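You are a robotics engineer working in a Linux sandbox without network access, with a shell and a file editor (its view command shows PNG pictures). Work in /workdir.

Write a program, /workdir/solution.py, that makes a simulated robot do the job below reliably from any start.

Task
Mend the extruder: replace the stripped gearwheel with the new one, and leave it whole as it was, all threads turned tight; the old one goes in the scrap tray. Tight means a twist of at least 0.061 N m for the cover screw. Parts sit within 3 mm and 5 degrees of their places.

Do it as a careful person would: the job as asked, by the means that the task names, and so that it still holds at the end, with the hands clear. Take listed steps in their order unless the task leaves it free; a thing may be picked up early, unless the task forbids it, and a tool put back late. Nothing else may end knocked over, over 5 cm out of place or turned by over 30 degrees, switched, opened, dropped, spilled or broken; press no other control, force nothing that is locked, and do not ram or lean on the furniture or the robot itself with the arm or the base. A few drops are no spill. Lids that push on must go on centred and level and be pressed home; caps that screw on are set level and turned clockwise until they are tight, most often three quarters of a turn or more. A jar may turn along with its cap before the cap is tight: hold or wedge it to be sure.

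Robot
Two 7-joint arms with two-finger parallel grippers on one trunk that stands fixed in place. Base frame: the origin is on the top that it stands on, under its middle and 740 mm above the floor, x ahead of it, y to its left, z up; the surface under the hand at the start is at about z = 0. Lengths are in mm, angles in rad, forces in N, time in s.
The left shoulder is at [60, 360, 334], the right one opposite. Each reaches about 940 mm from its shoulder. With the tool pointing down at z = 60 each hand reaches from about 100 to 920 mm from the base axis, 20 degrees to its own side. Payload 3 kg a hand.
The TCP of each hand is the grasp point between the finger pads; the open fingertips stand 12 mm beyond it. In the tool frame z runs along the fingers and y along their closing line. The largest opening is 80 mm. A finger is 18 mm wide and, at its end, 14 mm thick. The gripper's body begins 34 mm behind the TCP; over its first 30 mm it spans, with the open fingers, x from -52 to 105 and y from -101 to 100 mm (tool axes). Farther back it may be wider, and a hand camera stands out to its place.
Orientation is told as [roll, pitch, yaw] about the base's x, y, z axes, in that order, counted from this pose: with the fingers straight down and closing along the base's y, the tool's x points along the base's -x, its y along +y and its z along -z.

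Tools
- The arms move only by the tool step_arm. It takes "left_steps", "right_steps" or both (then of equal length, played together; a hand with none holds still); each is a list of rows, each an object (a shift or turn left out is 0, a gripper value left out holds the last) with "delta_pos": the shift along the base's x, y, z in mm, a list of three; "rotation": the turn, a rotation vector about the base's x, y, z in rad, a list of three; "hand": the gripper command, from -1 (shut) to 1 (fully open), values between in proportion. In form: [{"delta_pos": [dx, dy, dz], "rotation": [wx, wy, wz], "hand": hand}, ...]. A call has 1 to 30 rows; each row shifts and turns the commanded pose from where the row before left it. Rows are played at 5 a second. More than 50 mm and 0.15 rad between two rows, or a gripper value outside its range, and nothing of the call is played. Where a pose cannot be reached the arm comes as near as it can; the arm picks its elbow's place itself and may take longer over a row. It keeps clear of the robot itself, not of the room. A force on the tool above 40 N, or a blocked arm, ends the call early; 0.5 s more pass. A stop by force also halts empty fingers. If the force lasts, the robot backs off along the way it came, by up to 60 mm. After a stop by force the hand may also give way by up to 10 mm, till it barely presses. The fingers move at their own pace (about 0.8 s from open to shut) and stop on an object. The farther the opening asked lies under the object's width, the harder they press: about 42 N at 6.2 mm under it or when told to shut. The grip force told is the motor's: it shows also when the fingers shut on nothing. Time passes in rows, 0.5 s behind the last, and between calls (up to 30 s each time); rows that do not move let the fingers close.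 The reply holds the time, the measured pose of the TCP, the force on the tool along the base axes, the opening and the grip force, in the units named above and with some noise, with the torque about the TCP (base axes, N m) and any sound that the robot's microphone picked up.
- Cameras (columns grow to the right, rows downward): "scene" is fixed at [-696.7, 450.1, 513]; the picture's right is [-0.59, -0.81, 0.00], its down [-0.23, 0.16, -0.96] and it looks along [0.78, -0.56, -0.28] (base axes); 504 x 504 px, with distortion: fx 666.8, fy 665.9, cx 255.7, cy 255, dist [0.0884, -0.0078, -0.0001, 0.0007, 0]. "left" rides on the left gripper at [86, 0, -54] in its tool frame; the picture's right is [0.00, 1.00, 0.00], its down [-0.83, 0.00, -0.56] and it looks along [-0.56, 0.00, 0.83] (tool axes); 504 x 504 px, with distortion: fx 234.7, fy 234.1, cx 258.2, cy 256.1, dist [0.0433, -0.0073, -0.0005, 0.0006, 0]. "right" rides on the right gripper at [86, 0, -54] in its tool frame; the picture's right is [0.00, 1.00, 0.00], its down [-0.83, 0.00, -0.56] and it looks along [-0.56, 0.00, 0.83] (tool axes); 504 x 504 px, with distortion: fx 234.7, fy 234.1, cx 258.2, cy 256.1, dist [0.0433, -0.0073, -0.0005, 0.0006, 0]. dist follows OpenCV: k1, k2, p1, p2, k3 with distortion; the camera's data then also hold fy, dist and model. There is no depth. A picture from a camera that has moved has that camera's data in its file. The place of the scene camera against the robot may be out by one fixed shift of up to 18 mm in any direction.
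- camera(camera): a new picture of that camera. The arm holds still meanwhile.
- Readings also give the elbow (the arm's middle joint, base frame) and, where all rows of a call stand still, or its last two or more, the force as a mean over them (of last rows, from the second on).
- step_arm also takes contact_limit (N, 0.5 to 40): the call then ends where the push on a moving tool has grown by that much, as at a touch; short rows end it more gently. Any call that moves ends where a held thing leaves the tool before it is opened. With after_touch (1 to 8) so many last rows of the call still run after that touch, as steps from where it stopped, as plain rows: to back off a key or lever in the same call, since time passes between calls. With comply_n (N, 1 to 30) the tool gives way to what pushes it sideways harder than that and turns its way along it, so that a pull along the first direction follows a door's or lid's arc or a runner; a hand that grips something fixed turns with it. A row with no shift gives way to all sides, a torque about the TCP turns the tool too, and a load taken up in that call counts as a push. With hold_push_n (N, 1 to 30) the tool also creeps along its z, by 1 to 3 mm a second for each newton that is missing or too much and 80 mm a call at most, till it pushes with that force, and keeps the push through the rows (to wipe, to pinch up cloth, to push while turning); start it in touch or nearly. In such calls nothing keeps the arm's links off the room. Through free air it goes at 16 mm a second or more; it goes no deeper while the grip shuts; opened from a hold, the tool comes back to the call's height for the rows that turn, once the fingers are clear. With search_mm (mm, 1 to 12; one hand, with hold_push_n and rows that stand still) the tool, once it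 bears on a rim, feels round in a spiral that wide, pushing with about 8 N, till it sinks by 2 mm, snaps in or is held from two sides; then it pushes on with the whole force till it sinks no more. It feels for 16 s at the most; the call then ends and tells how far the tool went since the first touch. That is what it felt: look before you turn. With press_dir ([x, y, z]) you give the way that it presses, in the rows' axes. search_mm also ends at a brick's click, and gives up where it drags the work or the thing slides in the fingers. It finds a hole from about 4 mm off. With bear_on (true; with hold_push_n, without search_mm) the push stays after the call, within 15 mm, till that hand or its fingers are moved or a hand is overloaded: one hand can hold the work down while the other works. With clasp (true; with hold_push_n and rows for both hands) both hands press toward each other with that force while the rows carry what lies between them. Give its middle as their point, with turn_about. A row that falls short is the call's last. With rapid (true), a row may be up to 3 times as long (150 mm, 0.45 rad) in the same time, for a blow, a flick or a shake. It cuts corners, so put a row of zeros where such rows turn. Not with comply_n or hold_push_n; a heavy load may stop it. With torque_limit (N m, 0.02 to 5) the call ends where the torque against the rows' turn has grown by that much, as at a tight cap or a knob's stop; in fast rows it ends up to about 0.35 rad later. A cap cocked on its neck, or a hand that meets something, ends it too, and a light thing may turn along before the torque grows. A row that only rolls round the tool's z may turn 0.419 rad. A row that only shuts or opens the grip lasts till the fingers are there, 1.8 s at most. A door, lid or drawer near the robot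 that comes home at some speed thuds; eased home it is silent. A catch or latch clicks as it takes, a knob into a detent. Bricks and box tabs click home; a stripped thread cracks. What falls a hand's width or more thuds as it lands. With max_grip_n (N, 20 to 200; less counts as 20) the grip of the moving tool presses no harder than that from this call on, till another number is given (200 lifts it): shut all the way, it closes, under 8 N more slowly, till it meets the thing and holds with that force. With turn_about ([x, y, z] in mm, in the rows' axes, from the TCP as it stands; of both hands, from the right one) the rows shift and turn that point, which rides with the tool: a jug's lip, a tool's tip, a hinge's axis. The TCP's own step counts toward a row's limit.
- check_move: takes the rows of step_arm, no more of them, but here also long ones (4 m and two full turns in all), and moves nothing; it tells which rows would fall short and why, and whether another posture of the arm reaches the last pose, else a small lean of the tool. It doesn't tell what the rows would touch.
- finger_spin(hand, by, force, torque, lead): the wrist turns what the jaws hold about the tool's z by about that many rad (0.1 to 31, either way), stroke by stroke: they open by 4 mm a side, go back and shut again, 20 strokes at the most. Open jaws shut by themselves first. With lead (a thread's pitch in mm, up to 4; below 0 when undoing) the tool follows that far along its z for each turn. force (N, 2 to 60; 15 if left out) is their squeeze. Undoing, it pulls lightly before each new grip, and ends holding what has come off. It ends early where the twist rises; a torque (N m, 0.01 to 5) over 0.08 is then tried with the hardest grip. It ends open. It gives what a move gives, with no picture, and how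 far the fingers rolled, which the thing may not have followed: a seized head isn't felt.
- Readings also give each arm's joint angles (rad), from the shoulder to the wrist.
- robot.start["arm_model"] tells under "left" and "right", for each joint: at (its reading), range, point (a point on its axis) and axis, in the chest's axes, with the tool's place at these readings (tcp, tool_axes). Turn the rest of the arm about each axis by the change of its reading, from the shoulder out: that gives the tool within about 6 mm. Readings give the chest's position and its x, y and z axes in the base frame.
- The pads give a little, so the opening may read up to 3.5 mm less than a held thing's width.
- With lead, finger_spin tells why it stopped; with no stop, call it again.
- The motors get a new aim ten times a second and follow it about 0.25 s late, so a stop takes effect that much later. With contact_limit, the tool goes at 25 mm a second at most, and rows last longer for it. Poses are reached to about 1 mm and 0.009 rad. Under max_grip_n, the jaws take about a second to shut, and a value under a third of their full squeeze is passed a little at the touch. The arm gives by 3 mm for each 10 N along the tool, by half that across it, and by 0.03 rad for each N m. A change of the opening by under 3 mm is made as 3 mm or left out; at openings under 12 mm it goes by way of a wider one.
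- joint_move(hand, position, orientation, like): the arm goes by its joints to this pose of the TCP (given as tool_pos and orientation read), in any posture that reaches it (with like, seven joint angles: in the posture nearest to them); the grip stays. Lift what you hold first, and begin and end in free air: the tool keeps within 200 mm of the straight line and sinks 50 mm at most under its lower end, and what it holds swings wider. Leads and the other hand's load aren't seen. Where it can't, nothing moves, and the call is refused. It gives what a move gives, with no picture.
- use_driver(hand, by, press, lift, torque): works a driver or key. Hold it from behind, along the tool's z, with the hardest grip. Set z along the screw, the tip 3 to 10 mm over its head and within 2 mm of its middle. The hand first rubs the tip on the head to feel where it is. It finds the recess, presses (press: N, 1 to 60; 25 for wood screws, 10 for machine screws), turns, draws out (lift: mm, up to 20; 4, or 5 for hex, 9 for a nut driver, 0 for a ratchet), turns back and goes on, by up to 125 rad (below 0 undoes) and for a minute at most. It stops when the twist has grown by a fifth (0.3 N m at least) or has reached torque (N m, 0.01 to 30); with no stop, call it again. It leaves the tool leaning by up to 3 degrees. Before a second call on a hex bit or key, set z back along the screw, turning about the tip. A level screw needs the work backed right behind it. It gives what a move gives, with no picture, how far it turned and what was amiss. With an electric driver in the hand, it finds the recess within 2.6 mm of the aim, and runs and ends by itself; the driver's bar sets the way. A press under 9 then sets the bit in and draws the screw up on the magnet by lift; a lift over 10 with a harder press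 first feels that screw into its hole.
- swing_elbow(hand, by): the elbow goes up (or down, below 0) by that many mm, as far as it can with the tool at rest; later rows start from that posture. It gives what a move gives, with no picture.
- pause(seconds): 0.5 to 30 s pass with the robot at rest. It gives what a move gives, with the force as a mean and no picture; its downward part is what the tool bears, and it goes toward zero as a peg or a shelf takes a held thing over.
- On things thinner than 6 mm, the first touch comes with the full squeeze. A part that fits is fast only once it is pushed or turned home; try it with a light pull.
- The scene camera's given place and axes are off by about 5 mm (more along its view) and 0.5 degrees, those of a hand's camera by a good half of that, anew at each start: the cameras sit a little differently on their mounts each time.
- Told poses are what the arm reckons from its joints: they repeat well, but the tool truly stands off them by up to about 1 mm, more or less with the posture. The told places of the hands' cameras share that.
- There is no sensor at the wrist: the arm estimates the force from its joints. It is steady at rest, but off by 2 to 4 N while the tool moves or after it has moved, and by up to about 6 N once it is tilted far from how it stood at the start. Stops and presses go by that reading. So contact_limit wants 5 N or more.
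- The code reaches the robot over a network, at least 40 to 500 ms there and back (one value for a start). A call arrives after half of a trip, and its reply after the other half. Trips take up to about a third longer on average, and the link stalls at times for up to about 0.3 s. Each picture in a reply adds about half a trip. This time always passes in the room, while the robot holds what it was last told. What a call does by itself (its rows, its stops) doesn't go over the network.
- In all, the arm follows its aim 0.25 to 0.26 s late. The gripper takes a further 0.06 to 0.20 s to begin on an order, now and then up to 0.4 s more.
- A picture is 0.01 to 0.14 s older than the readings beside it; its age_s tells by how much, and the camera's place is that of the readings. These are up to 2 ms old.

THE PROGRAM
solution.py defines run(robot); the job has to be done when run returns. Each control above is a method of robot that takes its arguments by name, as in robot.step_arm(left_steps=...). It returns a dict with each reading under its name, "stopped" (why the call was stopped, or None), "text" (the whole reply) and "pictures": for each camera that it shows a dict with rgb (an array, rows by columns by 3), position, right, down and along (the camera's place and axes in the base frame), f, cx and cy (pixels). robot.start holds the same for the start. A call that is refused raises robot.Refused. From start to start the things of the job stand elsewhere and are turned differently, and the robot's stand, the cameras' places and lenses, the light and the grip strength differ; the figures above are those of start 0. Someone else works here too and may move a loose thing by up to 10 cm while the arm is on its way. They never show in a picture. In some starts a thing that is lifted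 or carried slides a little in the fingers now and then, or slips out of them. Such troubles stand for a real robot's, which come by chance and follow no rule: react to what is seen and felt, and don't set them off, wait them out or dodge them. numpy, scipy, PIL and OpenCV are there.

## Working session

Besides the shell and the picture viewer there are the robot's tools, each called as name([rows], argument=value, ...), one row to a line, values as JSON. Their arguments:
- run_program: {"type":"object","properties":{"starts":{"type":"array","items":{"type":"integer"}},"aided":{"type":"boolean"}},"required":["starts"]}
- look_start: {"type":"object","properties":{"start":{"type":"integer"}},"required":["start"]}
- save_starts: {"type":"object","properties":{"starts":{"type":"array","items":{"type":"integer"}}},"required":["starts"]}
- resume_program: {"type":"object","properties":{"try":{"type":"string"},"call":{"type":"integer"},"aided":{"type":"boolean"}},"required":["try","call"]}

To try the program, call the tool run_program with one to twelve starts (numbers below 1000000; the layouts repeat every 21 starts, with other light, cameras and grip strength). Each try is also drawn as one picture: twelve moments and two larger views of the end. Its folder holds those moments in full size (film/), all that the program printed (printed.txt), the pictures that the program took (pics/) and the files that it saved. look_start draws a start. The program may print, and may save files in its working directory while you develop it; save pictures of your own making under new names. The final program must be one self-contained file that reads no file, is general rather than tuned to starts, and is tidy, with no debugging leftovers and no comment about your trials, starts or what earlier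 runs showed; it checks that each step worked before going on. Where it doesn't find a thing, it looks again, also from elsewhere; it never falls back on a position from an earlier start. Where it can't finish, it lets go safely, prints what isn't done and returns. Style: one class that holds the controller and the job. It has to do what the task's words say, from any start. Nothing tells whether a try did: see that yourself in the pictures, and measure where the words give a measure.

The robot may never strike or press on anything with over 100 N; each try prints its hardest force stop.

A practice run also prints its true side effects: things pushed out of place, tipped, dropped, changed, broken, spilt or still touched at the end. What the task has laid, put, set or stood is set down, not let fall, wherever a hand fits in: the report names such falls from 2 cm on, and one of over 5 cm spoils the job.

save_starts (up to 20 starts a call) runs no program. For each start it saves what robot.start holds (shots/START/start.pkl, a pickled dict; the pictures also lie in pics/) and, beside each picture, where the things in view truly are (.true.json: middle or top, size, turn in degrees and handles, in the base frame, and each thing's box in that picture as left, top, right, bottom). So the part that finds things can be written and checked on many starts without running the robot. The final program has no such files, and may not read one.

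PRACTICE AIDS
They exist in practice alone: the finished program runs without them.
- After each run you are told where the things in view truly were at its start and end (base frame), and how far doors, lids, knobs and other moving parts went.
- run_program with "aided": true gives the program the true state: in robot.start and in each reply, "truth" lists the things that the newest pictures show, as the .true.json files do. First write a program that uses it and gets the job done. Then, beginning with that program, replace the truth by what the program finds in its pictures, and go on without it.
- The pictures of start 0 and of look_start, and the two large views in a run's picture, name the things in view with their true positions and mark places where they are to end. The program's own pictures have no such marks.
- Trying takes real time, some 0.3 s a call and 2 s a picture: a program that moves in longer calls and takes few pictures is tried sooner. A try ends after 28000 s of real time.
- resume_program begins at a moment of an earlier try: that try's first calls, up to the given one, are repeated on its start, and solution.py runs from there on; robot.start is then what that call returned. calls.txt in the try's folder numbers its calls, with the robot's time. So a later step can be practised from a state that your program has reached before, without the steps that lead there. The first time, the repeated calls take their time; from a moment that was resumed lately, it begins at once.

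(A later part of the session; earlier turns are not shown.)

```bash
cd /workdir; cat src/head.py src/util.py src/shapes.py src/init.py src/motion.py
```

```text
"""Mend the extruder: swap its stripped gearwheel for the new one.

The left hand does the work and its camera does the looking; the right arm is parked aside.
The two cover screws are turned with the fingers and stay in the cover while it is off.

Lengths are in mm and angles in rad. A hand pose is (x, y, z, yaw, tilt): the fingers close
along a level line, and tilt is the lean about that line. A thing's place is (origin, axes).
"""
import contextlib
import re
from collections import namedtuple

import cv2
import numpy as np
from scipy.spatial.transform import Rotation

UP = np.array([0.0, 0.0, 1.0])
NO_POINTS = np.zeros((0, 3))
FINGERS_DOWN = np.diag([-1.0, 1.0, -1.0])
POSE_SCALE = np.array([1, 1, 1, 130, 200])  # about how far the hand's parts go for a unit of each

# The robot. Boxes are x, y and z ranges in the tool frame; a finger's y counts from its pad.
LEFT_SHOULDER = np.array([60.0, 360.0, 334.0])
RIGHT_BASE = np.array([60.0, -360.0, 0.0])
CAMERA_PLACE, CAMERA_AXIS = np.array([86.0, 0.0, -54.0]), np.array([-0.56, 0.0, 0.83])
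HAND_BOXES = [(-25, 25, -102, 102, -70, -34), (-31, 31, -104, 104, -115, -70), (-53, -28, -18, 18, -81, -42),
              (72, 108, -17, 17, -82, -45), (28, 72, -6, 6, -95, -62)]
FINGER_BOXES = [(-9, 9, 0, 14, -4, 12), (-11, 11, 6, 22, -18, -4), (-12, 12, 10, 27, -34, -18)]
# Balls (x, y, z, radius) by which the arms keep apart; those from WRIST_BALLS on are the wrist.
HAND_BALLS = np.array([(0, y, z, 20) for y in (-82, -41, 41, 82) for z in (-57, -92)]
                      + [(93, 0, -65, 15), (7, 0, -57, 58), (4, 46, -125, 44), (0, 0, -140, 48),
                         (0, 0, -185, 48), (0, 0, -234, 48)], float)
WRIST_BALLS = 10
OPEN_AIR = np.array([270.0, -60.0, 260.0])
SHOULDER_ANGLES = [0.4, 0.0, 0.8, -0.4, 1.2]


def wrap(angle):
    return (angle + np.pi) % (2 * np.pi) - np.pi


def length(vectors):
    return np.sqrt((np.asarray(vectors) ** 2).sum(-1))


def unit(vectors):
    return vectors / np.maximum(length(vectors), 1e-9)[..., None]


def grid(*ranges):
    return np.stack(np.meshgrid(*ranges, indexing="ij"), -1).reshape(-1, len(ranges))


def turned(yaw, tilt=0.0):
    """The axes of a frame that is leant about its y, then turned about the vertical."""
    c, s, ct, st = np.broadcast_arrays(np.cos(yaw), np.sin(yaw), np.cos(tilt), np.sin(tilt))
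    return np.stack([c * ct, -s, c * st, s * ct, c, s * st, -st, 0 * c, ct], -1).reshape(*c.shape, 3, 3)


def heading(axes):
    return np.arctan2(axes[1, 0], axes[0, 0])


def tool_frame(pose):
    return turned(pose[..., 3], pose[..., 4]) @ FINGERS_DOWN


def raised(pose, height):
    return pose + np.array([0, 0, height, 0, 0])


def between(start, end, spacing):
    """Hand poses along the straight line, without its start."""
    count = int(length((end - start) * POSE_SCALE) / spacing) + 1
    return start + (end - start) * np.arange(1, count + 1)[:, None] / count


def box_surface(box, spacing):
    points = grid(*[np.linspace(a, b, int(np.ceil((b - a) / spacing)) + 1) for a, b in np.reshape(box, (3, 2))])
    return points[((points == points.min(0)) | (points == points.max(0))).any(1)]


def box_distance(points, half):
    beyond = np.abs(points) - half
    return length(np.maximum(beyond, 0)) + np.minimum(beyond.max(-1), 0)


def segment_distance(points, start, end):
    along = np.clip((points - start) @ (end - start) / length(end - start) ** 2, 0, 1)
    return length(points - start - along[..., None] * (end - start))


def sample(image, pixels):
    """The image's values at a two-dimensional array of pixel places; zero outside it."""
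    return cv2.remap(image, np.clip(pixels, -9, 2000).astype(np.float32), None, cv2.INTER_LINEAR)


def blurred(image, sigma):
    return cv2.GaussianBlur(np.float32(image), (0, 0), sigma)


def tint(image, colour):
    """How strongly each pixel leans to the colour, whatever its brightness."""
    image = blurred(image, 0.8)
    return image @ np.float32(colour) / (image.mean(2) + 10)


def colourfulness(image, sigma):
    return np.ptp(blurred(image, sigma), axis=2) / (image.mean(2) + 15)


def log_shade(image):
    return np.log(image.mean(2) + 15)


def mean_where(maps, shown):
    return (maps * shown).sum(0) / np.maximum(shown.sum(0), 1)


def hand_poses(points, yaws, tilts):
    """Hand poses, with each yaw brought into the range in which the wrist works."""
    return np.c_[points, (yaws + 5.5) % (2 * np.pi) - 5.5, tilts + 0 * yaws]


def finger_depth(tilt):
    """How far the fingers' lowest corner lies under the TCP."""
    return 12 * np.cos(tilt) + 9 * np.abs(np.sin(tilt))


def overtilt(tilt):
    """What speaks against a grip that will call for this tilt of the hand later."""
    return 25 * (np.abs(tilt - 0.15) - 0.45).clip(0)


def require(condition, trouble):
    if not condition:
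        raise RuntimeError(trouble)


ALL_ROUND, FAR_SIDE, FLANKS = (-2, 2), (-2, 0.05), (-0.2, 0.2)  # how much an edge may face the camera


def outline(centre, half, radius, colour, shows=ALL_ROUND, spacing=1.5):
    """Edge points of a level, rounded rectangle whose inside has more of the colour than its outside.

    A row holds a point, its outward normal, the colour, and where it shows.
    """
    a, b = half[0] - radius, half[1] - radius
    count = int(1.6 * radius / spacing) + 1
    rows = []
    for quarter, (x, y) in enumerate([(a, b), (-a, b), (-a, -b), (a, -b)]):
        arc = (quarter + np.arange(0.5, count) / count) * np.pi / 2
        rows += [(x + radius * np.cos(t), y + radius * np.sin(t), np.cos(t), np.sin(t)) for t in arc]
    for side in (-1, 1):
        rows += [(x, side * half[1], 0, side) for x in np.arange(spacing / 2 - a, a, spacing)]
        rows += [(side * half[0], y, side, 0) for y in np.arange(spacing / 2 - b, b, spacing)]
    return np.array([(x + centre[0], y + centre[1], centre[2], u, v, 0, *colour, *shows) for x, y, u, v in rows])


def ring(centre, radius, colour, shows=ALL_ROUND):
    return outline(centre, (radius, radius), radius, colour, shows, spacing=1.0)


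def cover_edges(lifts=(0, 0)):
    """The edges of the cover, with its screws standing so far above their seats."""
    heads = [ring(top + lift * UP, 4.1, -GREEN, FAR_SIDE if lift > SEATED else ALL_ROUND)
             for top, lift in zip(SCREWS, lifts)]
    return np.vstack([outline((0, 0, 0), (35, 20), 7, GREEN, FAR_SIDE), ring((5, 0, 0), 4.2, -GREEN), *heads])


def marks(radius, angles, heights, line, facing, weight):
    """Spots on a gearwheel where a line shows or, with a weight below zero, where none does.

    A row holds radius, angle from the camera's side and height, the line's direction, from where it is
    seen (outward, along the axis, from anywhere), and its weight.
    """
    spots = grid([radius], np.radians(angles), heights)
    return np.c_[spots, np.tile([*line, *facing, weight / len(spots)], (len(spots), 1))]


def gear_marks():
    outward, around, axial = np.eye(3)
    near, far, whole, sides = np.arange(-70, 71, 14), np.arange(100, 261, 16), np.arange(0, 360, 15), [-90, 90]
    rows = [marks(13, near, np.arange(7.4, 15, 1.8), axial, (1, 0, 0), 1),
            marks(4.85, sides, np.arange(16, 24), axial, (0, 1, 0.5), 0.3),
            marks(6.3, sides, np.arange(16, 24), axial, (0, 1, 0.5), -0.3),
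            marks(4.2, near, [23], around, (0, 1, 0.5), 0.2), marks(4, near, [25.5], around, (0, 1, 0.5), -0.2)]
    for way, shaft, end in ((1, np.arange(24, 32), 31.8), (-1, np.arange(1, 7), 0)):
        face, facing, past_disc = [11 + 4 * way], (0, way, 0), (0, way, 0.6)
        rows += [marks(12.8, whole, face, outward, facing, 1), marks(11, whole, face, outward, facing, -1),
                 marks(11.9, whole, face, around, facing, 1), marks(10.5, whole, face, around, facing, -1),
                 marks(14.7, far, face, outward, facing, -0.3),
                 marks(13.6, near, [11 - 5.6 * way], axial, (0, way, 0.15), -0.6),
                 marks(3.95, sides, shaft, axial, past_disc, 0.6), marks(5.3, sides, shaft[2:], axial, past_disc, -0.6),
                 marks(3, whole, [end], around, facing, 0.5), marks(1.5, whole[::2], [end], around, facing, -0.5)]
    return np.vstack(rows)


def disc(place):
    """The middle of the toothed disc of a gearwheel at this place."""
    return place[0] + DISC_MIDDLE * place[1][:, 2]


def gear_place(middle, axes):
    """The place of a gearwheel that has its disc there."""
    return middle - DISC_MIDDLE * axes[:, 2], axes


def peaks(score, least, count):
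    """The places of the highest, well separated values on a map of the bench."""
    score, found = score.copy(), []
    while len(found) < count and score.max() > least:
        found.append(BENCH.reshape(-1, 2)[score.argmax()])
        score[length(BENCH - found[-1]) < 22] = -np.inf
    return found


def on_map(bench_map, points):
    return sample(np.float32(bench_map), (points[..., :2] - BENCH[0, 0])[..., ::-1] / 2)


# Colours, as weights of red, green and blue.
GREEN, RED, BLUE, BRASS = np.array([[-0.5, 1, -0.5], [1, -0.5, -0.5], [-0.5, -0.5, 1], [1, -0.3, -0.7]])
SHINY = BRASS + 0.25  # brass, or a glare on it

# A thing with a flat, coloured top: its edges, its colour, and that top's height in its frame and size.
Shape = namedtuple("Shape", "edges colour top size")

# The extruder and its cover share a frame: x along them, from the pinion to the gearwheel, and the
# origin in the middle of the cover's top when it is on.
COVER_TOP, COVER_LEGS = 78.3, 16.0
COVER_GRIP, COVER_SLIDE = 14.5, 4.0  # how far under its top the fingers reach, and how much of that it may slide
SCREWS = np.array([[-27.0, 0, 5], [27.0, 0, 5]])  # the tops of the tight screws
PITCH, SCREW_TRAVEL, SCREW_GRIP, SCREW_OPENING = 0.8, 4.4, 9.0, 16
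SEATED = 1.2  # the most by which a screw that is down may seem to stand above its seat
TEST_TWIST = 0.12  # N m: twice what is asked, since the arm tells a twist only roughly
BUSH = np.array([5.0, 0, -25.3])
COVER = Shape(cover_edges(), GREEN, 0, (70, 40))
COVER_POINTS = box_surface((-35, 35, -20, 20, -COVER_LEGS, 5), 8)
ON_GEAR = ["body", "shaft"]  # the obstacles that the fingers come close to at the gearwheel's seat
ON_COVER = [*ON_GEAR, "cover", "screws", "post 0", "post 1"]  # and at the cover
OPEN_EXTRUDER = Shape(np.vstack([outline((0, 0, -26.3), (35, 22), 6, GREEN, FAR_SIDE)]
                                + [ring((x, 0, -5), radius, colour) for x in (-27, 27)
                                   for radius, colour in ((4, SHINY), (2.2, -SHINY))]), GREEN, -26.3, (70, 44))
EMPTY_BUSH = np.vstack([ring(BUSH, 7, SHINY), ring(BUSH, 4.2, -SHINY)])
EMPTY_EXTRUDER = OPEN_EXTRUDER._replace(edges=np.vstack([OPEN_EXTRUDER.edges, EMPTY_BUSH]))

# A gearwheel's origin is the end of its short stub; the toothed disc lies 7 to 15 mm above it.
GEAR_MARKS = gear_marks()
GEAR_POINTS = np.vstack([outline((0, 0, z), (radius, radius), radius, UP, spacing=5)[:, :3]
                         for radius, z in ((4, 0), (13, 7), (13, 15), (4, 24), (4, 32))])
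DISC_MIDDLE, GEAR_OPENING = 11.0, 37
OLD, NEW = "stripped gearwheel", "new gearwheel"
UPRIGHT = 0.97  # the least cosine of its lean at which a gearwheel stands
GEAR_LEANS = [[0], [0.61], [2.09], [1.3, np.pi]]  # standing, tipped, head down, and propped on something
GEAR_HINT, GEAR_SEEN, GEAR_PLAIN = 0.75, 1.05, 1.45  # scores: worth a closer look, seen from two sides, beyond doubt

TRAY_TOP, TRAY_DEPTH = 26.0, 22.0
TRAY = Shape(outline((0, 0, 0), (50, 42.5), 10, RED, FAR_SIDE, spacing=3), RED, 0, (100, 85))
DRIVER_TOP = 149.0
DRIVER = np.vstack([ring((0, 0, z), 12.2, RED, FLANKS) for z in range(-60, -8, 6)]
                   + [ring((0, 0, 0), 8.3, -RED, (0.3, 2))])

# How far a guess at a place may be off: a shift and a turn.
FLAT, LOOSE = np.array([[8, 8, 0, 0, 0, 0.2], [8, 8, 8, 0.2, 0.2, 0.2]])
STRAY = 190  # how far a thing may have got from where it was last seen
MOUNT_SLACK = np.array([3, 3, 4, 0.006, 0.006, 0.006])

# The part of the bench that is searched, as a map with cells of 2 mm, and hand poses that overlook it.
BENCH = grid(np.arange(-80.0, 520, 2), np.arange(-720.0, 220, 2)).reshape(300, 470, 2)
OVERVIEWS = [(290, -60, 380, 0, 0.45), (300, -300, 345, 0, 0.35), (260, -180, 380, -3.1, 0.35)]
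MORE_OVERVIEWS = [(290, -370, 350, -1.6, 0.0), (330, 40, 380, -0.8, 0.3)]
ALL_SIDES = [(-4.6, 0), (-3, 0), (-1.6, 0), (0, 0), (-0.4, 0.5)]  # yaws and tilts from which to look at one thing


class ExtruderRepair:
    def __init__(self, robot):
        self.robot = robot
        self.state = robot.start
        self.random = np.random.default_rng(0)
        self.aim = np.zeros(5)
        self.aim, self.aim_frame = self.measured(), self.measured_frame()
        self.opening = self.last_opening = 80.0
        self.load = NO_POINTS  # points on what the hand holds, in the tool frame
        self.obstacles = {}  # name: (centre, axes, half sizes, rounding)
        self.refused = []  # hand poses that the arm would not take
        self.failed = []  # hand poses at which a grip came to nothing
        self.body_points = np.vstack([box_surface(box, 12) for box in HAND_BOXES])
        self.finger_points = np.vstack([box_surface(box, 9) for box in FINGER_BOXES])
        self.balance = None  # gains that take the colour cast out of the pictures
        self.mount = np.zeros(6)  # the camera's shift and turn from where it is told to be
        self.mount_slack = MOUNT_SLACK
        self.held = None  # the place of what the hand holds, in the tool frame
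        self.held_width = 0.0
        self.held_points = NO_POINTS
        self.overviews = self.first_overviews = self.gear_pictures = []
        self.gears = {}  # name: the place where it was last
        self.gripped = self.first_sight = None  # how a gearwheel sat and showed as the fingers shut on it
        self.lifts = np.zeros(2)  # how far each screw stands above its seat
        self.extruder = self.home = self.tray = self.cover = None

    # ------------------------------------------------------------------ the arms

    def call(self, name, **arguments):
        reply = getattr(self.robot, name)(**arguments)
        if "left_tool_pos" in reply:
            self.state = reply
        return reply

    @property
    def width(self):
        return self.state["left_gripper_width"]

    def measured(self):
        """The hand's pose as read, with the yaw counted on from the commanded one."""
        _, tilt, yaw = self.state["left_orientation"]
        return np.array([*self.state["left_tool_pos"], self.aim[3] + wrap(yaw - self.aim[3]), tilt])

    def measured_frame(self):
        return Rotation.from_euler("xyz", self.state["left_orientation"]).as_matrix() @ FINGERS_DOWN

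    def rows(self, poses):
        """One row for each pose, from the commanded one on, and the poses as they will be commanded."""
        rows, aims = [], []
        pose, frame = self.aim, self.aim_frame
        for wanted in poses:
            shift = np.round(wanted[:3] - pose[:3], 1)  # the arm takes tenths of a mm
            turn = Rotation.from_matrix(tool_frame(wanted) @ frame.T).as_rotvec()
            pose, frame = np.r_[pose[:3] + shift, wanted[3:]], tool_frame(wanted)
            rows.append({"delta_pos": shift.tolist(), "rotation": turn.tolist()})
            aims.append(pose)
        return rows, np.array(aims)

    def play(self, poses, **options):
        """Go through the poses, a row each. Returns None, or why the move ended early."""
        for first in range(0, len(poses), 30):
            rows, aims = self.rows(poses[first:first + 30])
            reply = self.call("step_arm", left_steps=rows, **options)
            why = reply["stopped"] or next((key for key in reply if "out of reach" in key), None)
            if why is None:
                self.aim, self.aim_frame = aims[-1], tool_frame(aims[-1])
                continue
            line = np.vstack([between(a, b, 0.1) for a, b in zip([self.aim, *aims], aims)])
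            off = line - self.measured()
            off[:, 3] = wrap(off[:, 3])
            self.aim = line[length(off * POSE_SCALE).argmin()]
            self.aim_frame = tool_frame(self.aim)
            if "row's line" not in why:
                self.aim, self.aim_frame = self.measured(), self.measured_frame()
            return why
        return None

    def move(self, goal, step=15, **options):
        """Go straight to the pose."""
        return self.play(between(self.aim, goal, step), **options)

    def settle(self):
        """After a move through free air: follow any drift of the arm's own aim from the one reckoned here."""
        self.aim = self.aim + 0.4 * (self.measured() - self.aim) * [1, 1, 1, 0, 0]

    def grip(self, opening):
        self.call("step_arm", left_steps=[{"hand": opening / 40 - 1}])
        self.opening, self.last_opening = opening or self.width + 2, opening or self.last_opening
        return self.width

    def set_opening(self, opening):
        """Set the empty fingers to this opening; if they meet something on the way, do it higher up."""
        before = self.opening
        for _ in range(3):
            if self.grip(opening) < opening + 3:
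                return
            self.grip(before)
            self.move(raised(self.aim, 20), step=7)
        raise RuntimeError("something stays between the fingers")

    def park_right_arm(self, shoulder):
        """Stretch the right arm out to its side, high up, with its first joint at this angle."""
        model = self.robot.start["arm_model"]["right"]
        joints = [shoulder, -0.3, -1.57 - shoulder, 1.6, 0.0, 1.4, -0.8]
        tcp, axes = np.array(model["tcp"]), np.array(model["tool_axes"]).T
        for i in reversed(range(7)):
            turn = Rotation.from_rotvec(unit(np.array(model["axis"][i])) * (joints[i] - model["at"][i])).as_matrix()
            tcp, axes = model["point"][i] + turn @ (tcp - model["point"][i]), turn @ axes
        try:
            self.call("joint_move", hand="right", position=(tcp + self.robot.start["chest position"]).tolist(),
                      orientation=Rotation.from_matrix(axes @ FINGERS_DOWN).as_euler("xyz").tolist(), like=joints)
        except self.robot.Refused:
            return False
        self.aim, self.aim_frame = self.measured(), self.measured_frame()
        return True
```

```bash
cd /workdir; cat src/plan.py src/vision.py
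```

```text
    # ------------------------------------------------------------------ keeping clear

    @staticmethod
    def arm_balls(poses):
        """Balls round the hand and wrist at each pose, and how much reach and wrist turn is left there."""
        frames = tool_frame(poses)
        along = frames[:, :, 2]
        span = poses[:, :3] - 207 * along - LEFT_SHOULDER
        elbow = 0.44 * span + np.sqrt(np.maximum(326 ** 2 - (0.44 * (length(span) - 80)) ** 2, 3600))[:, None] * UP
        inward = elbow - span
        inward = unit(inward - (inward * along).sum(1)[:, None] * along)
        wrist = LEFT_SHOULDER + span + 88 * inward
        across = 32 * np.cross(along, inward)
        balls = np.concatenate([HAND_BALLS[:, :3] @ frames.transpose(0, 2, 1) + poses[:, None, :3],
                                (wrist + across)[:, None], (wrist - across)[:, None]], 1)
        roll = np.arctan2((inward * frames[:, :, 1]).sum(1), (inward * frames[:, :, 0]).sum(1))
        upright_roll = poses[:, 3] - np.arctan2(span[:, 1], span[:, 0])
        roll = upright_roll + wrap(roll - upright_roll)
        spare = np.minimum(718 - length(wrist - LEFT_SHOULDER), 100 * np.minimum(1.9 - roll, roll + 3.6))
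        return balls, np.r_[HAND_BALLS[:, 3], 61, 61], spare

    def robot_clearance(self, poses, shoulders=None):
        """For each pose, the gap from the arm to the rest of the robot and to its own limits."""
        balls, radii, gap = self.arm_balls(poses)
        top = RIGHT_BASE + 334 * UP
        lobes = [turned(angle)[:, 1] for angle in shoulders or self.state["right_joint angles"][:1]]
        shoulder = [(segment_distance(balls, top + 62 * lobe, top - 79 * lobe) - 70 - radii).min(1) for lobe in lobes]
        posts = [(segment_distance(balls, foot, foot + height * UP) - radius - radii).min(1)
                 for foot, height, radius in ((RIGHT_BASE, 107, 101), (RIGHT_BASE, 334, 60), (0 * UP, 900, 45))]
        refusals = [length((poses - pose) * POSE_SCALE) - 10 for pose in self.refused]
        return np.min([gap, np.max(shoulder, 0), *posts, *refusals], 0)

    def clearance(self, poses, close_to=None, shoulders=None):
        """For each pose, the least gap round the arm, up to 30 mm.

        With close_to, the hand is at its work: what it holds does not count, and the fingers may come
        as close as they like to the bench and to the obstacles named.
        """
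        poses = np.atleast_2d(poses)
        fingers = self.finger_points + [0, self.opening / 2, 0]
        load = self.load if close_to is None else NO_POINTS
        points = np.vstack([self.body_points, fingers, fingers * [1, -1, 1], load])
        points = np.float32(points @ tool_frame(poses).transpose(0, 2, 1) + poses[:, None, :3])
        body = points[:, :len(self.body_points)]
        gap = np.min([self.robot_clearance(poses, shoulders), body[..., 2].min(1) - 4,
                      points[..., 2].min(1) + (0 if close_to is None else 30)], 0).clip(max=30)
        balls, radii, _ = self.arm_balls(poses)
        for name, (centre, axes, half, rounding) in self.obstacles.items():
            gaps = box_distance((balls - centre) @ axes, half) - rounding - radii
            gap = np.minimum(gap, gaps[:, WRIST_BALLS:].min(1))
            near = (gaps.min(1) < gap + 60) & (gap > -5)
            local = ((body if name in (close_to or ()) else points)[near] - np.float32(centre)) @ np.float32(axes)
            gap[near] = np.minimum(gap[near], box_distance(local, np.float32(half)).min(1) - rounding)
        return gap

    def gaps(self, points, names):
        """How far each point is from the nearest of these obstacles."""
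        boxes = [box for name, box in self.obstacles.items() if name in names]
        gaps = [box_distance((points - centre) @ axes, half) - rounding for centre, axes, half, rounding in boxes]
        return np.min(gaps, 0) if gaps else np.full(points.shape[:-1], np.inf)

    def route(self, goal):
        """Corners of a clear way from the hand to the goal, or None."""
        ends = np.array([self.aim, goal])
        at_ends = self.clearance(ends)

        def clear(start, end):
            poses = between(start, end, 7)
            wanted = np.minimum(0.8 * at_ends, at_ends) - 0.5 + 0.06 * length((poses[:, None] - ends) * POSE_SCALE)
            wanted = wanted.min(1).clip(max=14)
            return all((self.clearance(poses[i::4]) >= wanted[i::4]).all() for i in range(min(4, len(poses))))

        if clear(*ends):
            return [goal]
        for height in ends[:, 2].max() + np.r_[0:32:8, 32:200:25]:
            path = [self.aim, *(np.r_[end[:2], height, end[3:]] for end in ends), goal]
            if all(clear(a, b) for a, b in zip(path, path[1:])):
                return path[1:]
        path = self.winding_route(ends, clear)
        if path is None:
            return None
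        corners, at = [], 0
        while at < len(path) - 1:
            at = next(i for i in range(len(path) - 1, at, -1) if i == at + 1 or clear(path[at], path[i]))
            corners.append(path[at])
        return corners

    def winding_route(self, ends, clear):
        """Grow two trees of clear moves from the ends till they meet. Returns the poses on that way, or None."""
        def nearest(tree, pose):
            return min(tree, key=lambda branch: length((branch[-1] - pose) * POSE_SCALE))

        low, high = [0, -520, 60, -5.0, ends[:, 4].min() - 0.3], [420, 50, 380, 0.5, ends[:, 4].max() + 0.3]
        trees = [[[end]] for end in ends]  # a branch lists its poses from the root
        for attempt in range(1200):
            tree, other = trees[attempt % 2], trees[1 - attempt % 2]
            target = self.random.uniform(low, high)
            if attempt % 8 < 4:
                tip = tree[self.random.integers(len(tree))][-1]
                target = raised(tip, 15) + self.random.normal(0, 15, 5) / POSE_SCALE
            branch = nearest(tree, target)
            target = between(branch[-1], target, 60)[0]
            if clear(branch[-1], target):
                tree.append(branch + [target])
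                twin = nearest(other, target)
                if clear(target, twin[-1]):
                    return (tree[-1] + twin[::-1])[::-1 if attempt % 2 else 1]
        return None

    def paced(self, corners):
        """Poses for the rows along a way: short rows where there is little room, and a rest at the end."""
        poses = []
        for start, end in zip([self.aim, *corners], corners):
            fine = between(start, end, 3)
            longest = min(13, int(0.145 * len(fine) / max(length((end - start)[3:]), 1e-6)))
            strides = np.clip(self.clearance(fine) / 2, 2, longest).astype(int)
            at = -1
            while at < len(fine) - 1:
                at = min(at + strides[at + 1:at + 1 + longest].min(), len(fine) - 1)
                poses.append(fine[at])
        return poses + poses[-1:]

    def first_refused(self, poses):
        """The index of the first of these poses, taken in turn, that the arm would not get to, or None."""
        report = self.robot.check_move(left_steps=self.rows(poses)[0]).get("left hand would fall short")
        row = re.search(r"row (\d+)", report or "")
        return int(row.group(1)) - 1 if row else None

    def travel(self, goal, then=()):
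        """Go to the goal round all obstacles, provided that the arm could go on through the poses in then."""
        self.turn_right_shoulder(np.array([goal, *then]))
        for _ in range(4):
            corners = self.route(goal) if self.clearance(goal)[0] > 0 else None
            if corners is None:
                return False
            path = np.array([self.aim, *corners, *then])
            spacing = max(35, length(np.diff(path, axis=0) * POSE_SCALE).sum() / max(30 - len(path), 1))
            legs = [between(a, b, spacing) for a, b in zip(path, path[1:])]
            checked = np.vstack(legs)[:30]
            refused = self.first_refused(checked)
            if refused is not None:
                self.refused.append(checked[refused])
                if refused >= sum(len(leg) for leg in legs[:len(corners)]) - 1:
                    return False
                continue
            why = self.play(self.paced(corners))
            if why is None:
                self.settle()
                return True
            if self.lost_load():
                return False
            self.refused.append(between(self.aim, goal, 25)[0])
        return False

    def turn_right_shoulder(self, poses):
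        """Turn the right arm's wide shoulder out of the way of the left arm at these poses."""
        def room(shoulders=None):
            return self.robot_clearance(poses, shoulders).clip(-5, 12).mean()

        best = max(SHOULDER_ANGLES, key=lambda angle: room([angle]))
        if room([best]) > room() + 0.7:
            if self.robot_clearance(self.aim[None], [best])[0] < 15 or not self.park_right_arm(best):
                corners = self.route(np.r_[OPEN_AIR, self.aim[3:]])
                if corners and self.play(self.paced(corners)) is None:
                    self.park_right_arm(best)

    def approach(self, poses, costs, rise=0.0, close_to=None, later=None):
        """Go to rise mm above the best of these poses that there is room for. Returns that pose, or None.

        later holds, for each pose, one at the extruder that the hand will have to take afterwards.
        """
        gaps = self.clearance(poses, close_to, SHOULDER_ANGLES)
        if later is not None:
            gaps = np.minimum(gaps, self.clearance(later, ON_COVER, SHOULDER_ANGLES))
        for height, near in ((rise / 2, close_to), (rise, None)) if rise else ():
            fit = gaps > 1.5
            gaps[fit] = np.minimum(gaps[fit], self.clearance(raised(poses[fit], height), near, SHOULDER_ANGLES))
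        scores = np.where(gaps > 1.5, 6 * np.log(gaps.clip(1, 16)) - costs, -np.inf)
        for pose in self.failed:
            scores -= 8 * (length((poses - pose) * POSE_SCALE) < 50)
        for _ in range(8):
            best = poses[scores.argmax()]
            if scores.max() == -np.inf or self.lost_load():
                break
            then = [best] if rise else []
            if later is not None and length((later[scores.argmax()] - best) * POSE_SCALE) < 70:
                then.append(later[scores.argmax()])
            if self.travel(raised(best, rise), then):
                return best
            scores[length((poses - best) * POSE_SCALE) < 25] = -np.inf
            scores += 0.12 * self.robot_clearance(poses, SHOULDER_ANGLES).clip(max=30)
        return None

    # ------------------------------------------------------------------ seeing

    def picture(self):
        picture = dict(self.robot.camera(camera="left")["pictures"]["left"])
        picture["axes"] = np.array([picture["right"], picture["down"], picture["along"]])
        picture["hand"] = (np.array(self.state["left_tool_pos"]), self.measured_frame())
        picture["width"] = self.width
        self.develop(picture)
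        return picture

    def develop(self, picture):
        """Add the colour-balanced image, and a mask of what the hand itself does not hide."""
        rgb = picture["rgb"].astype(np.float32)
        if self.balance is None:
            grey = rgb[(rgb.min(2) > 0.7 * rgb.max(2)) & (rgb.max(2) < 240)].mean(0)
            self.balance = grey.mean() / grey
        picture["image"] = rgb * self.balance
        picture["clear"] = np.ones(rgb.shape[:2], np.float32)
        tcp, frame = picture["hand"]
        for box in FINGER_BOXES + [(-25, 25, -40, 102, -50, -34)]:
            corners = grid(*np.reshape(box, (3, 2))) + [0, picture["width"] / 2, 0]
            for side in ([1, 1, 1], [1, -1, 1]):
                hull = cv2.convexHull(self.project(picture, corners * side @ frame.T + tcp).round().astype(np.int32))
                cv2.fillConvexPoly(picture["clear"], hull, 0)
        picture["clear"] = cv2.erode(picture["clear"], np.ones((5, 5)), borderValue=0)

    def past_load(self, picture):
        """The picture without the part that the held thing hides."""
        tcp, frame = picture["hand"]
        clear = picture["clear"].copy()
        if len(self.load):
            hull = cv2.convexHull(self.project(picture, self.load @ frame.T + tcp).round().astype(np.int32))
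            cv2.fillConvexPoly(clear, hull, 0)
        return {**picture, "clear": cv2.erode(clear, np.ones((5, 5)))}

    def camera_place(self, picture, mount=None):
        """The camera's position and axes, corrected for how it sits on its mount."""
        mount = self.mount if mount is None else mount
        return picture["position"] + mount[:3] @ picture["axes"], cv2.Rodrigues(mount[3:].copy())[0] @ picture["axes"]

    def project(self, picture, points, mount=None):
        position, axes = self.camera_place(picture, mount)
        local = (points - position) @ axes.T
        depth = np.maximum(local[..., 2], 0.3 * length(local) + 1e-6)
        x, y = local[..., 0] / depth, local[..., 1] / depth
        k1, k2, p1, p2, k3 = picture.get("dist", np.zeros(5))
        r2 = np.minimum(x * x + y * y, 3)
        gain = 1 + r2 * (k1 + r2 * (k2 + r2 * k3))
        u = x * gain + 2 * p1 * x * y + p2 * (r2 + 2 * x * x)
        v = y * gain + 2 * p2 * x * y + p1 * (r2 + 2 * y * y)
        return np.stack([picture["cx"] + picture["f"] * u, picture["cy"] + picture.get("fy", picture["f"]) * v], -1)

    def bench_maps(self, pictures, shade, height):
        """What each picture shows on a level plane over the bench, and where it shows anything."""
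        points = np.dstack([BENCH, np.full(BENCH.shape[:2], height)])
        pixels = [self.project(picture, points) for picture in pictures]
        return (np.array([sample(shade(picture["image"]), at) for picture, at in zip(pictures, pixels)]),
                np.array([sample(picture["clear"], at) > 0.9 for picture, at in zip(pictures, pixels)]))

    def find_edges(self, picture, edges, points, axes, reach):
        """Where each edge point shows, within reach pixels: the pixel, the normal in the picture, and a weight."""
        pixels, normals = self.project(picture, points), edges[:, 3:6] @ axes.T
        across = self.project(picture, points + 0.3 * normals) - pixels
        along = unit(self.project(picture, points + 0.3 * np.cross(normals, axes[:, 2])) - pixels)
        across = unit(across - (across * along).sum(1)[:, None] * along)
        steps = np.arange(-reach - 1, reach + 1.01, 0.5)
        line = pixels[:, None] + steps[:, None] * across[:, None]
        profile = sum(sample(picture["image"], line + side * along[:, None]) for side in (-0.8, 0, 0.8)) / 3
        profile = (profile * edges[:, None, 6:9]).sum(-1) * 70 / (profile.mean((1, 2))[:, None] + 15)
        fall = np.maximum(profile[:, :-4] - profile[:, 4:], 0) * (sample(picture["clear"], line).min(1) > 0.5)[:, None]
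        steps = steps[2:-2]
        peak = steps[(fall * np.exp(-0.5 * (steps / (1.2 * reach)) ** 2)).argmax(1)]
        near = (np.abs(steps - peak[:, None]) < 1.6) * fall
        near = np.maximum(near - 0.5 * near.max(1, keepdims=True), 0) + 1e-9
        found = pixels + across * ((near * steps).sum(1) / near.sum(1))[:, None]
        facing = (edges[:, 3:5] * unit((self.camera_place(picture)[0] - points) @ axes[:, :2])).sum(1)
        in_view = sample(picture["clear"], pixels[:, None])[:, 0] > 0.5
        shown = in_view & (edges[:, 9] < facing) & (facing < edges[:, 10])
        return found, across, shown * np.clip((2 * near.max(1) - 4) / 10, 0, 1), shown

    def fit(self, pictures, edges, place, slack=FLAT, reach=8, calibrate=False):
        """Fit a shape's edges to the pictures, from a guess at its place.

        slack tells how far the guess may be off, as a shift and a turn along its own axes.
        Returns the place, and for each picture the share of the edges that were seen.
        """
        slack = np.r_[slack, self.mount_slack]
        mount = self.mount

        def posed(change):
            change = change * slack
            origin, axes = place[0] + place[1] @ change[:3], place[1] @ cv2.Rodrigues(change[3:6].copy())[0]
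            return edges[:, :3] @ axes.T + origin, origin, axes, mount + change[6:]

        def misses(change):
            points, _, _, trial_mount = posed(change)
            return [((self.project(picture, points, trial_mount) - pixels) * across).sum(1)
                    for picture, (pixels, across, _, _) in zip(pictures, found)]

        change = np.zeros(len(slack))
        for pixels_off in [reach] * 2 + [r for r in (6, 4, 3) if r < reach] + [2, 2]:
            points, _, axes, self.mount = posed(change)
            found = [self.find_edges(picture, edges, points, axes, pixels_off) for picture in pictures]
            weights = np.concatenate([weight for _, _, weight, _ in found])
            for _ in range(3):
                miss = np.concatenate(misses(change))
                slopes = np.stack([(np.concatenate(misses(change + 1e-3 * step)) - miss) / 1e-3 if free else 0 * miss
                                   for step, free in zip(np.eye(len(slack)), slack)], 1)
                weighed = slopes.T * weights / (1 + (miss / (0.25 * pixels_off)) ** 2)
                change = change - np.linalg.solve(weighed @ slopes + np.eye(len(slack)), weighed @ miss + change)
        _, origin, axes, self.mount = posed(change)
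        seen = [((np.abs(miss) < 0.9) * weight).sum() / max(shown.sum(), 40)
                for miss, (_, _, weight, shown) in zip(misses(change), found)]
        self.mount = self.mount if calibrate else mount
        return (origin, axes), np.array(seen)

    def fit_either_way(self, pictures, edges, place, slack=FLAT, reach=10):
        """The better of the fits from this place and from half a turn on."""
        return max((self.fit(pictures, edges, (place[0], place[1] @ turned(yaw)), slack, reach) for yaw in (0, np.pi)),
                   key=lambda fit: fit[1].sum())

    def confirm(self, edges, place):
        """Where a thing is by one picture from here, or None if it is not about where it was noted."""
        found, seen = self.fit([self.past_load(self.picture())], edges, place, reach=9)
        return found if seen[0] > (0.25 if length(found[0] - place[0]) < 1.5 else 0.45) else None

    def screw_lifts(self, pictures, place):
        """How far each screw stands above its seat in the cover, by where the far rim of its head shows."""
        lifts = np.arange(-1, 9, 0.1)
        scores = 0
        for picture in pictures:
            green = tint(picture["image"], GREEN)
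            tops = (SCREWS[:, None] + lifts[:, None] * UP) @ place[1].T + place[0]
            away = place[0] - self.camera_place(picture)[0]
            arc = turned(np.arctan2(away[1], away[0]) + np.linspace(-1, 1, 9))[:, :, 0]
            inside, outside = (sample(green, self.project(picture, tops.reshape(-1, 1, 3) + radius * arc))
                               for radius in (3.8, 5.0))
            scores = scores + (outside - inside).mean(1).reshape(2, -1)
        return lifts[scores.argmax(1)]
```

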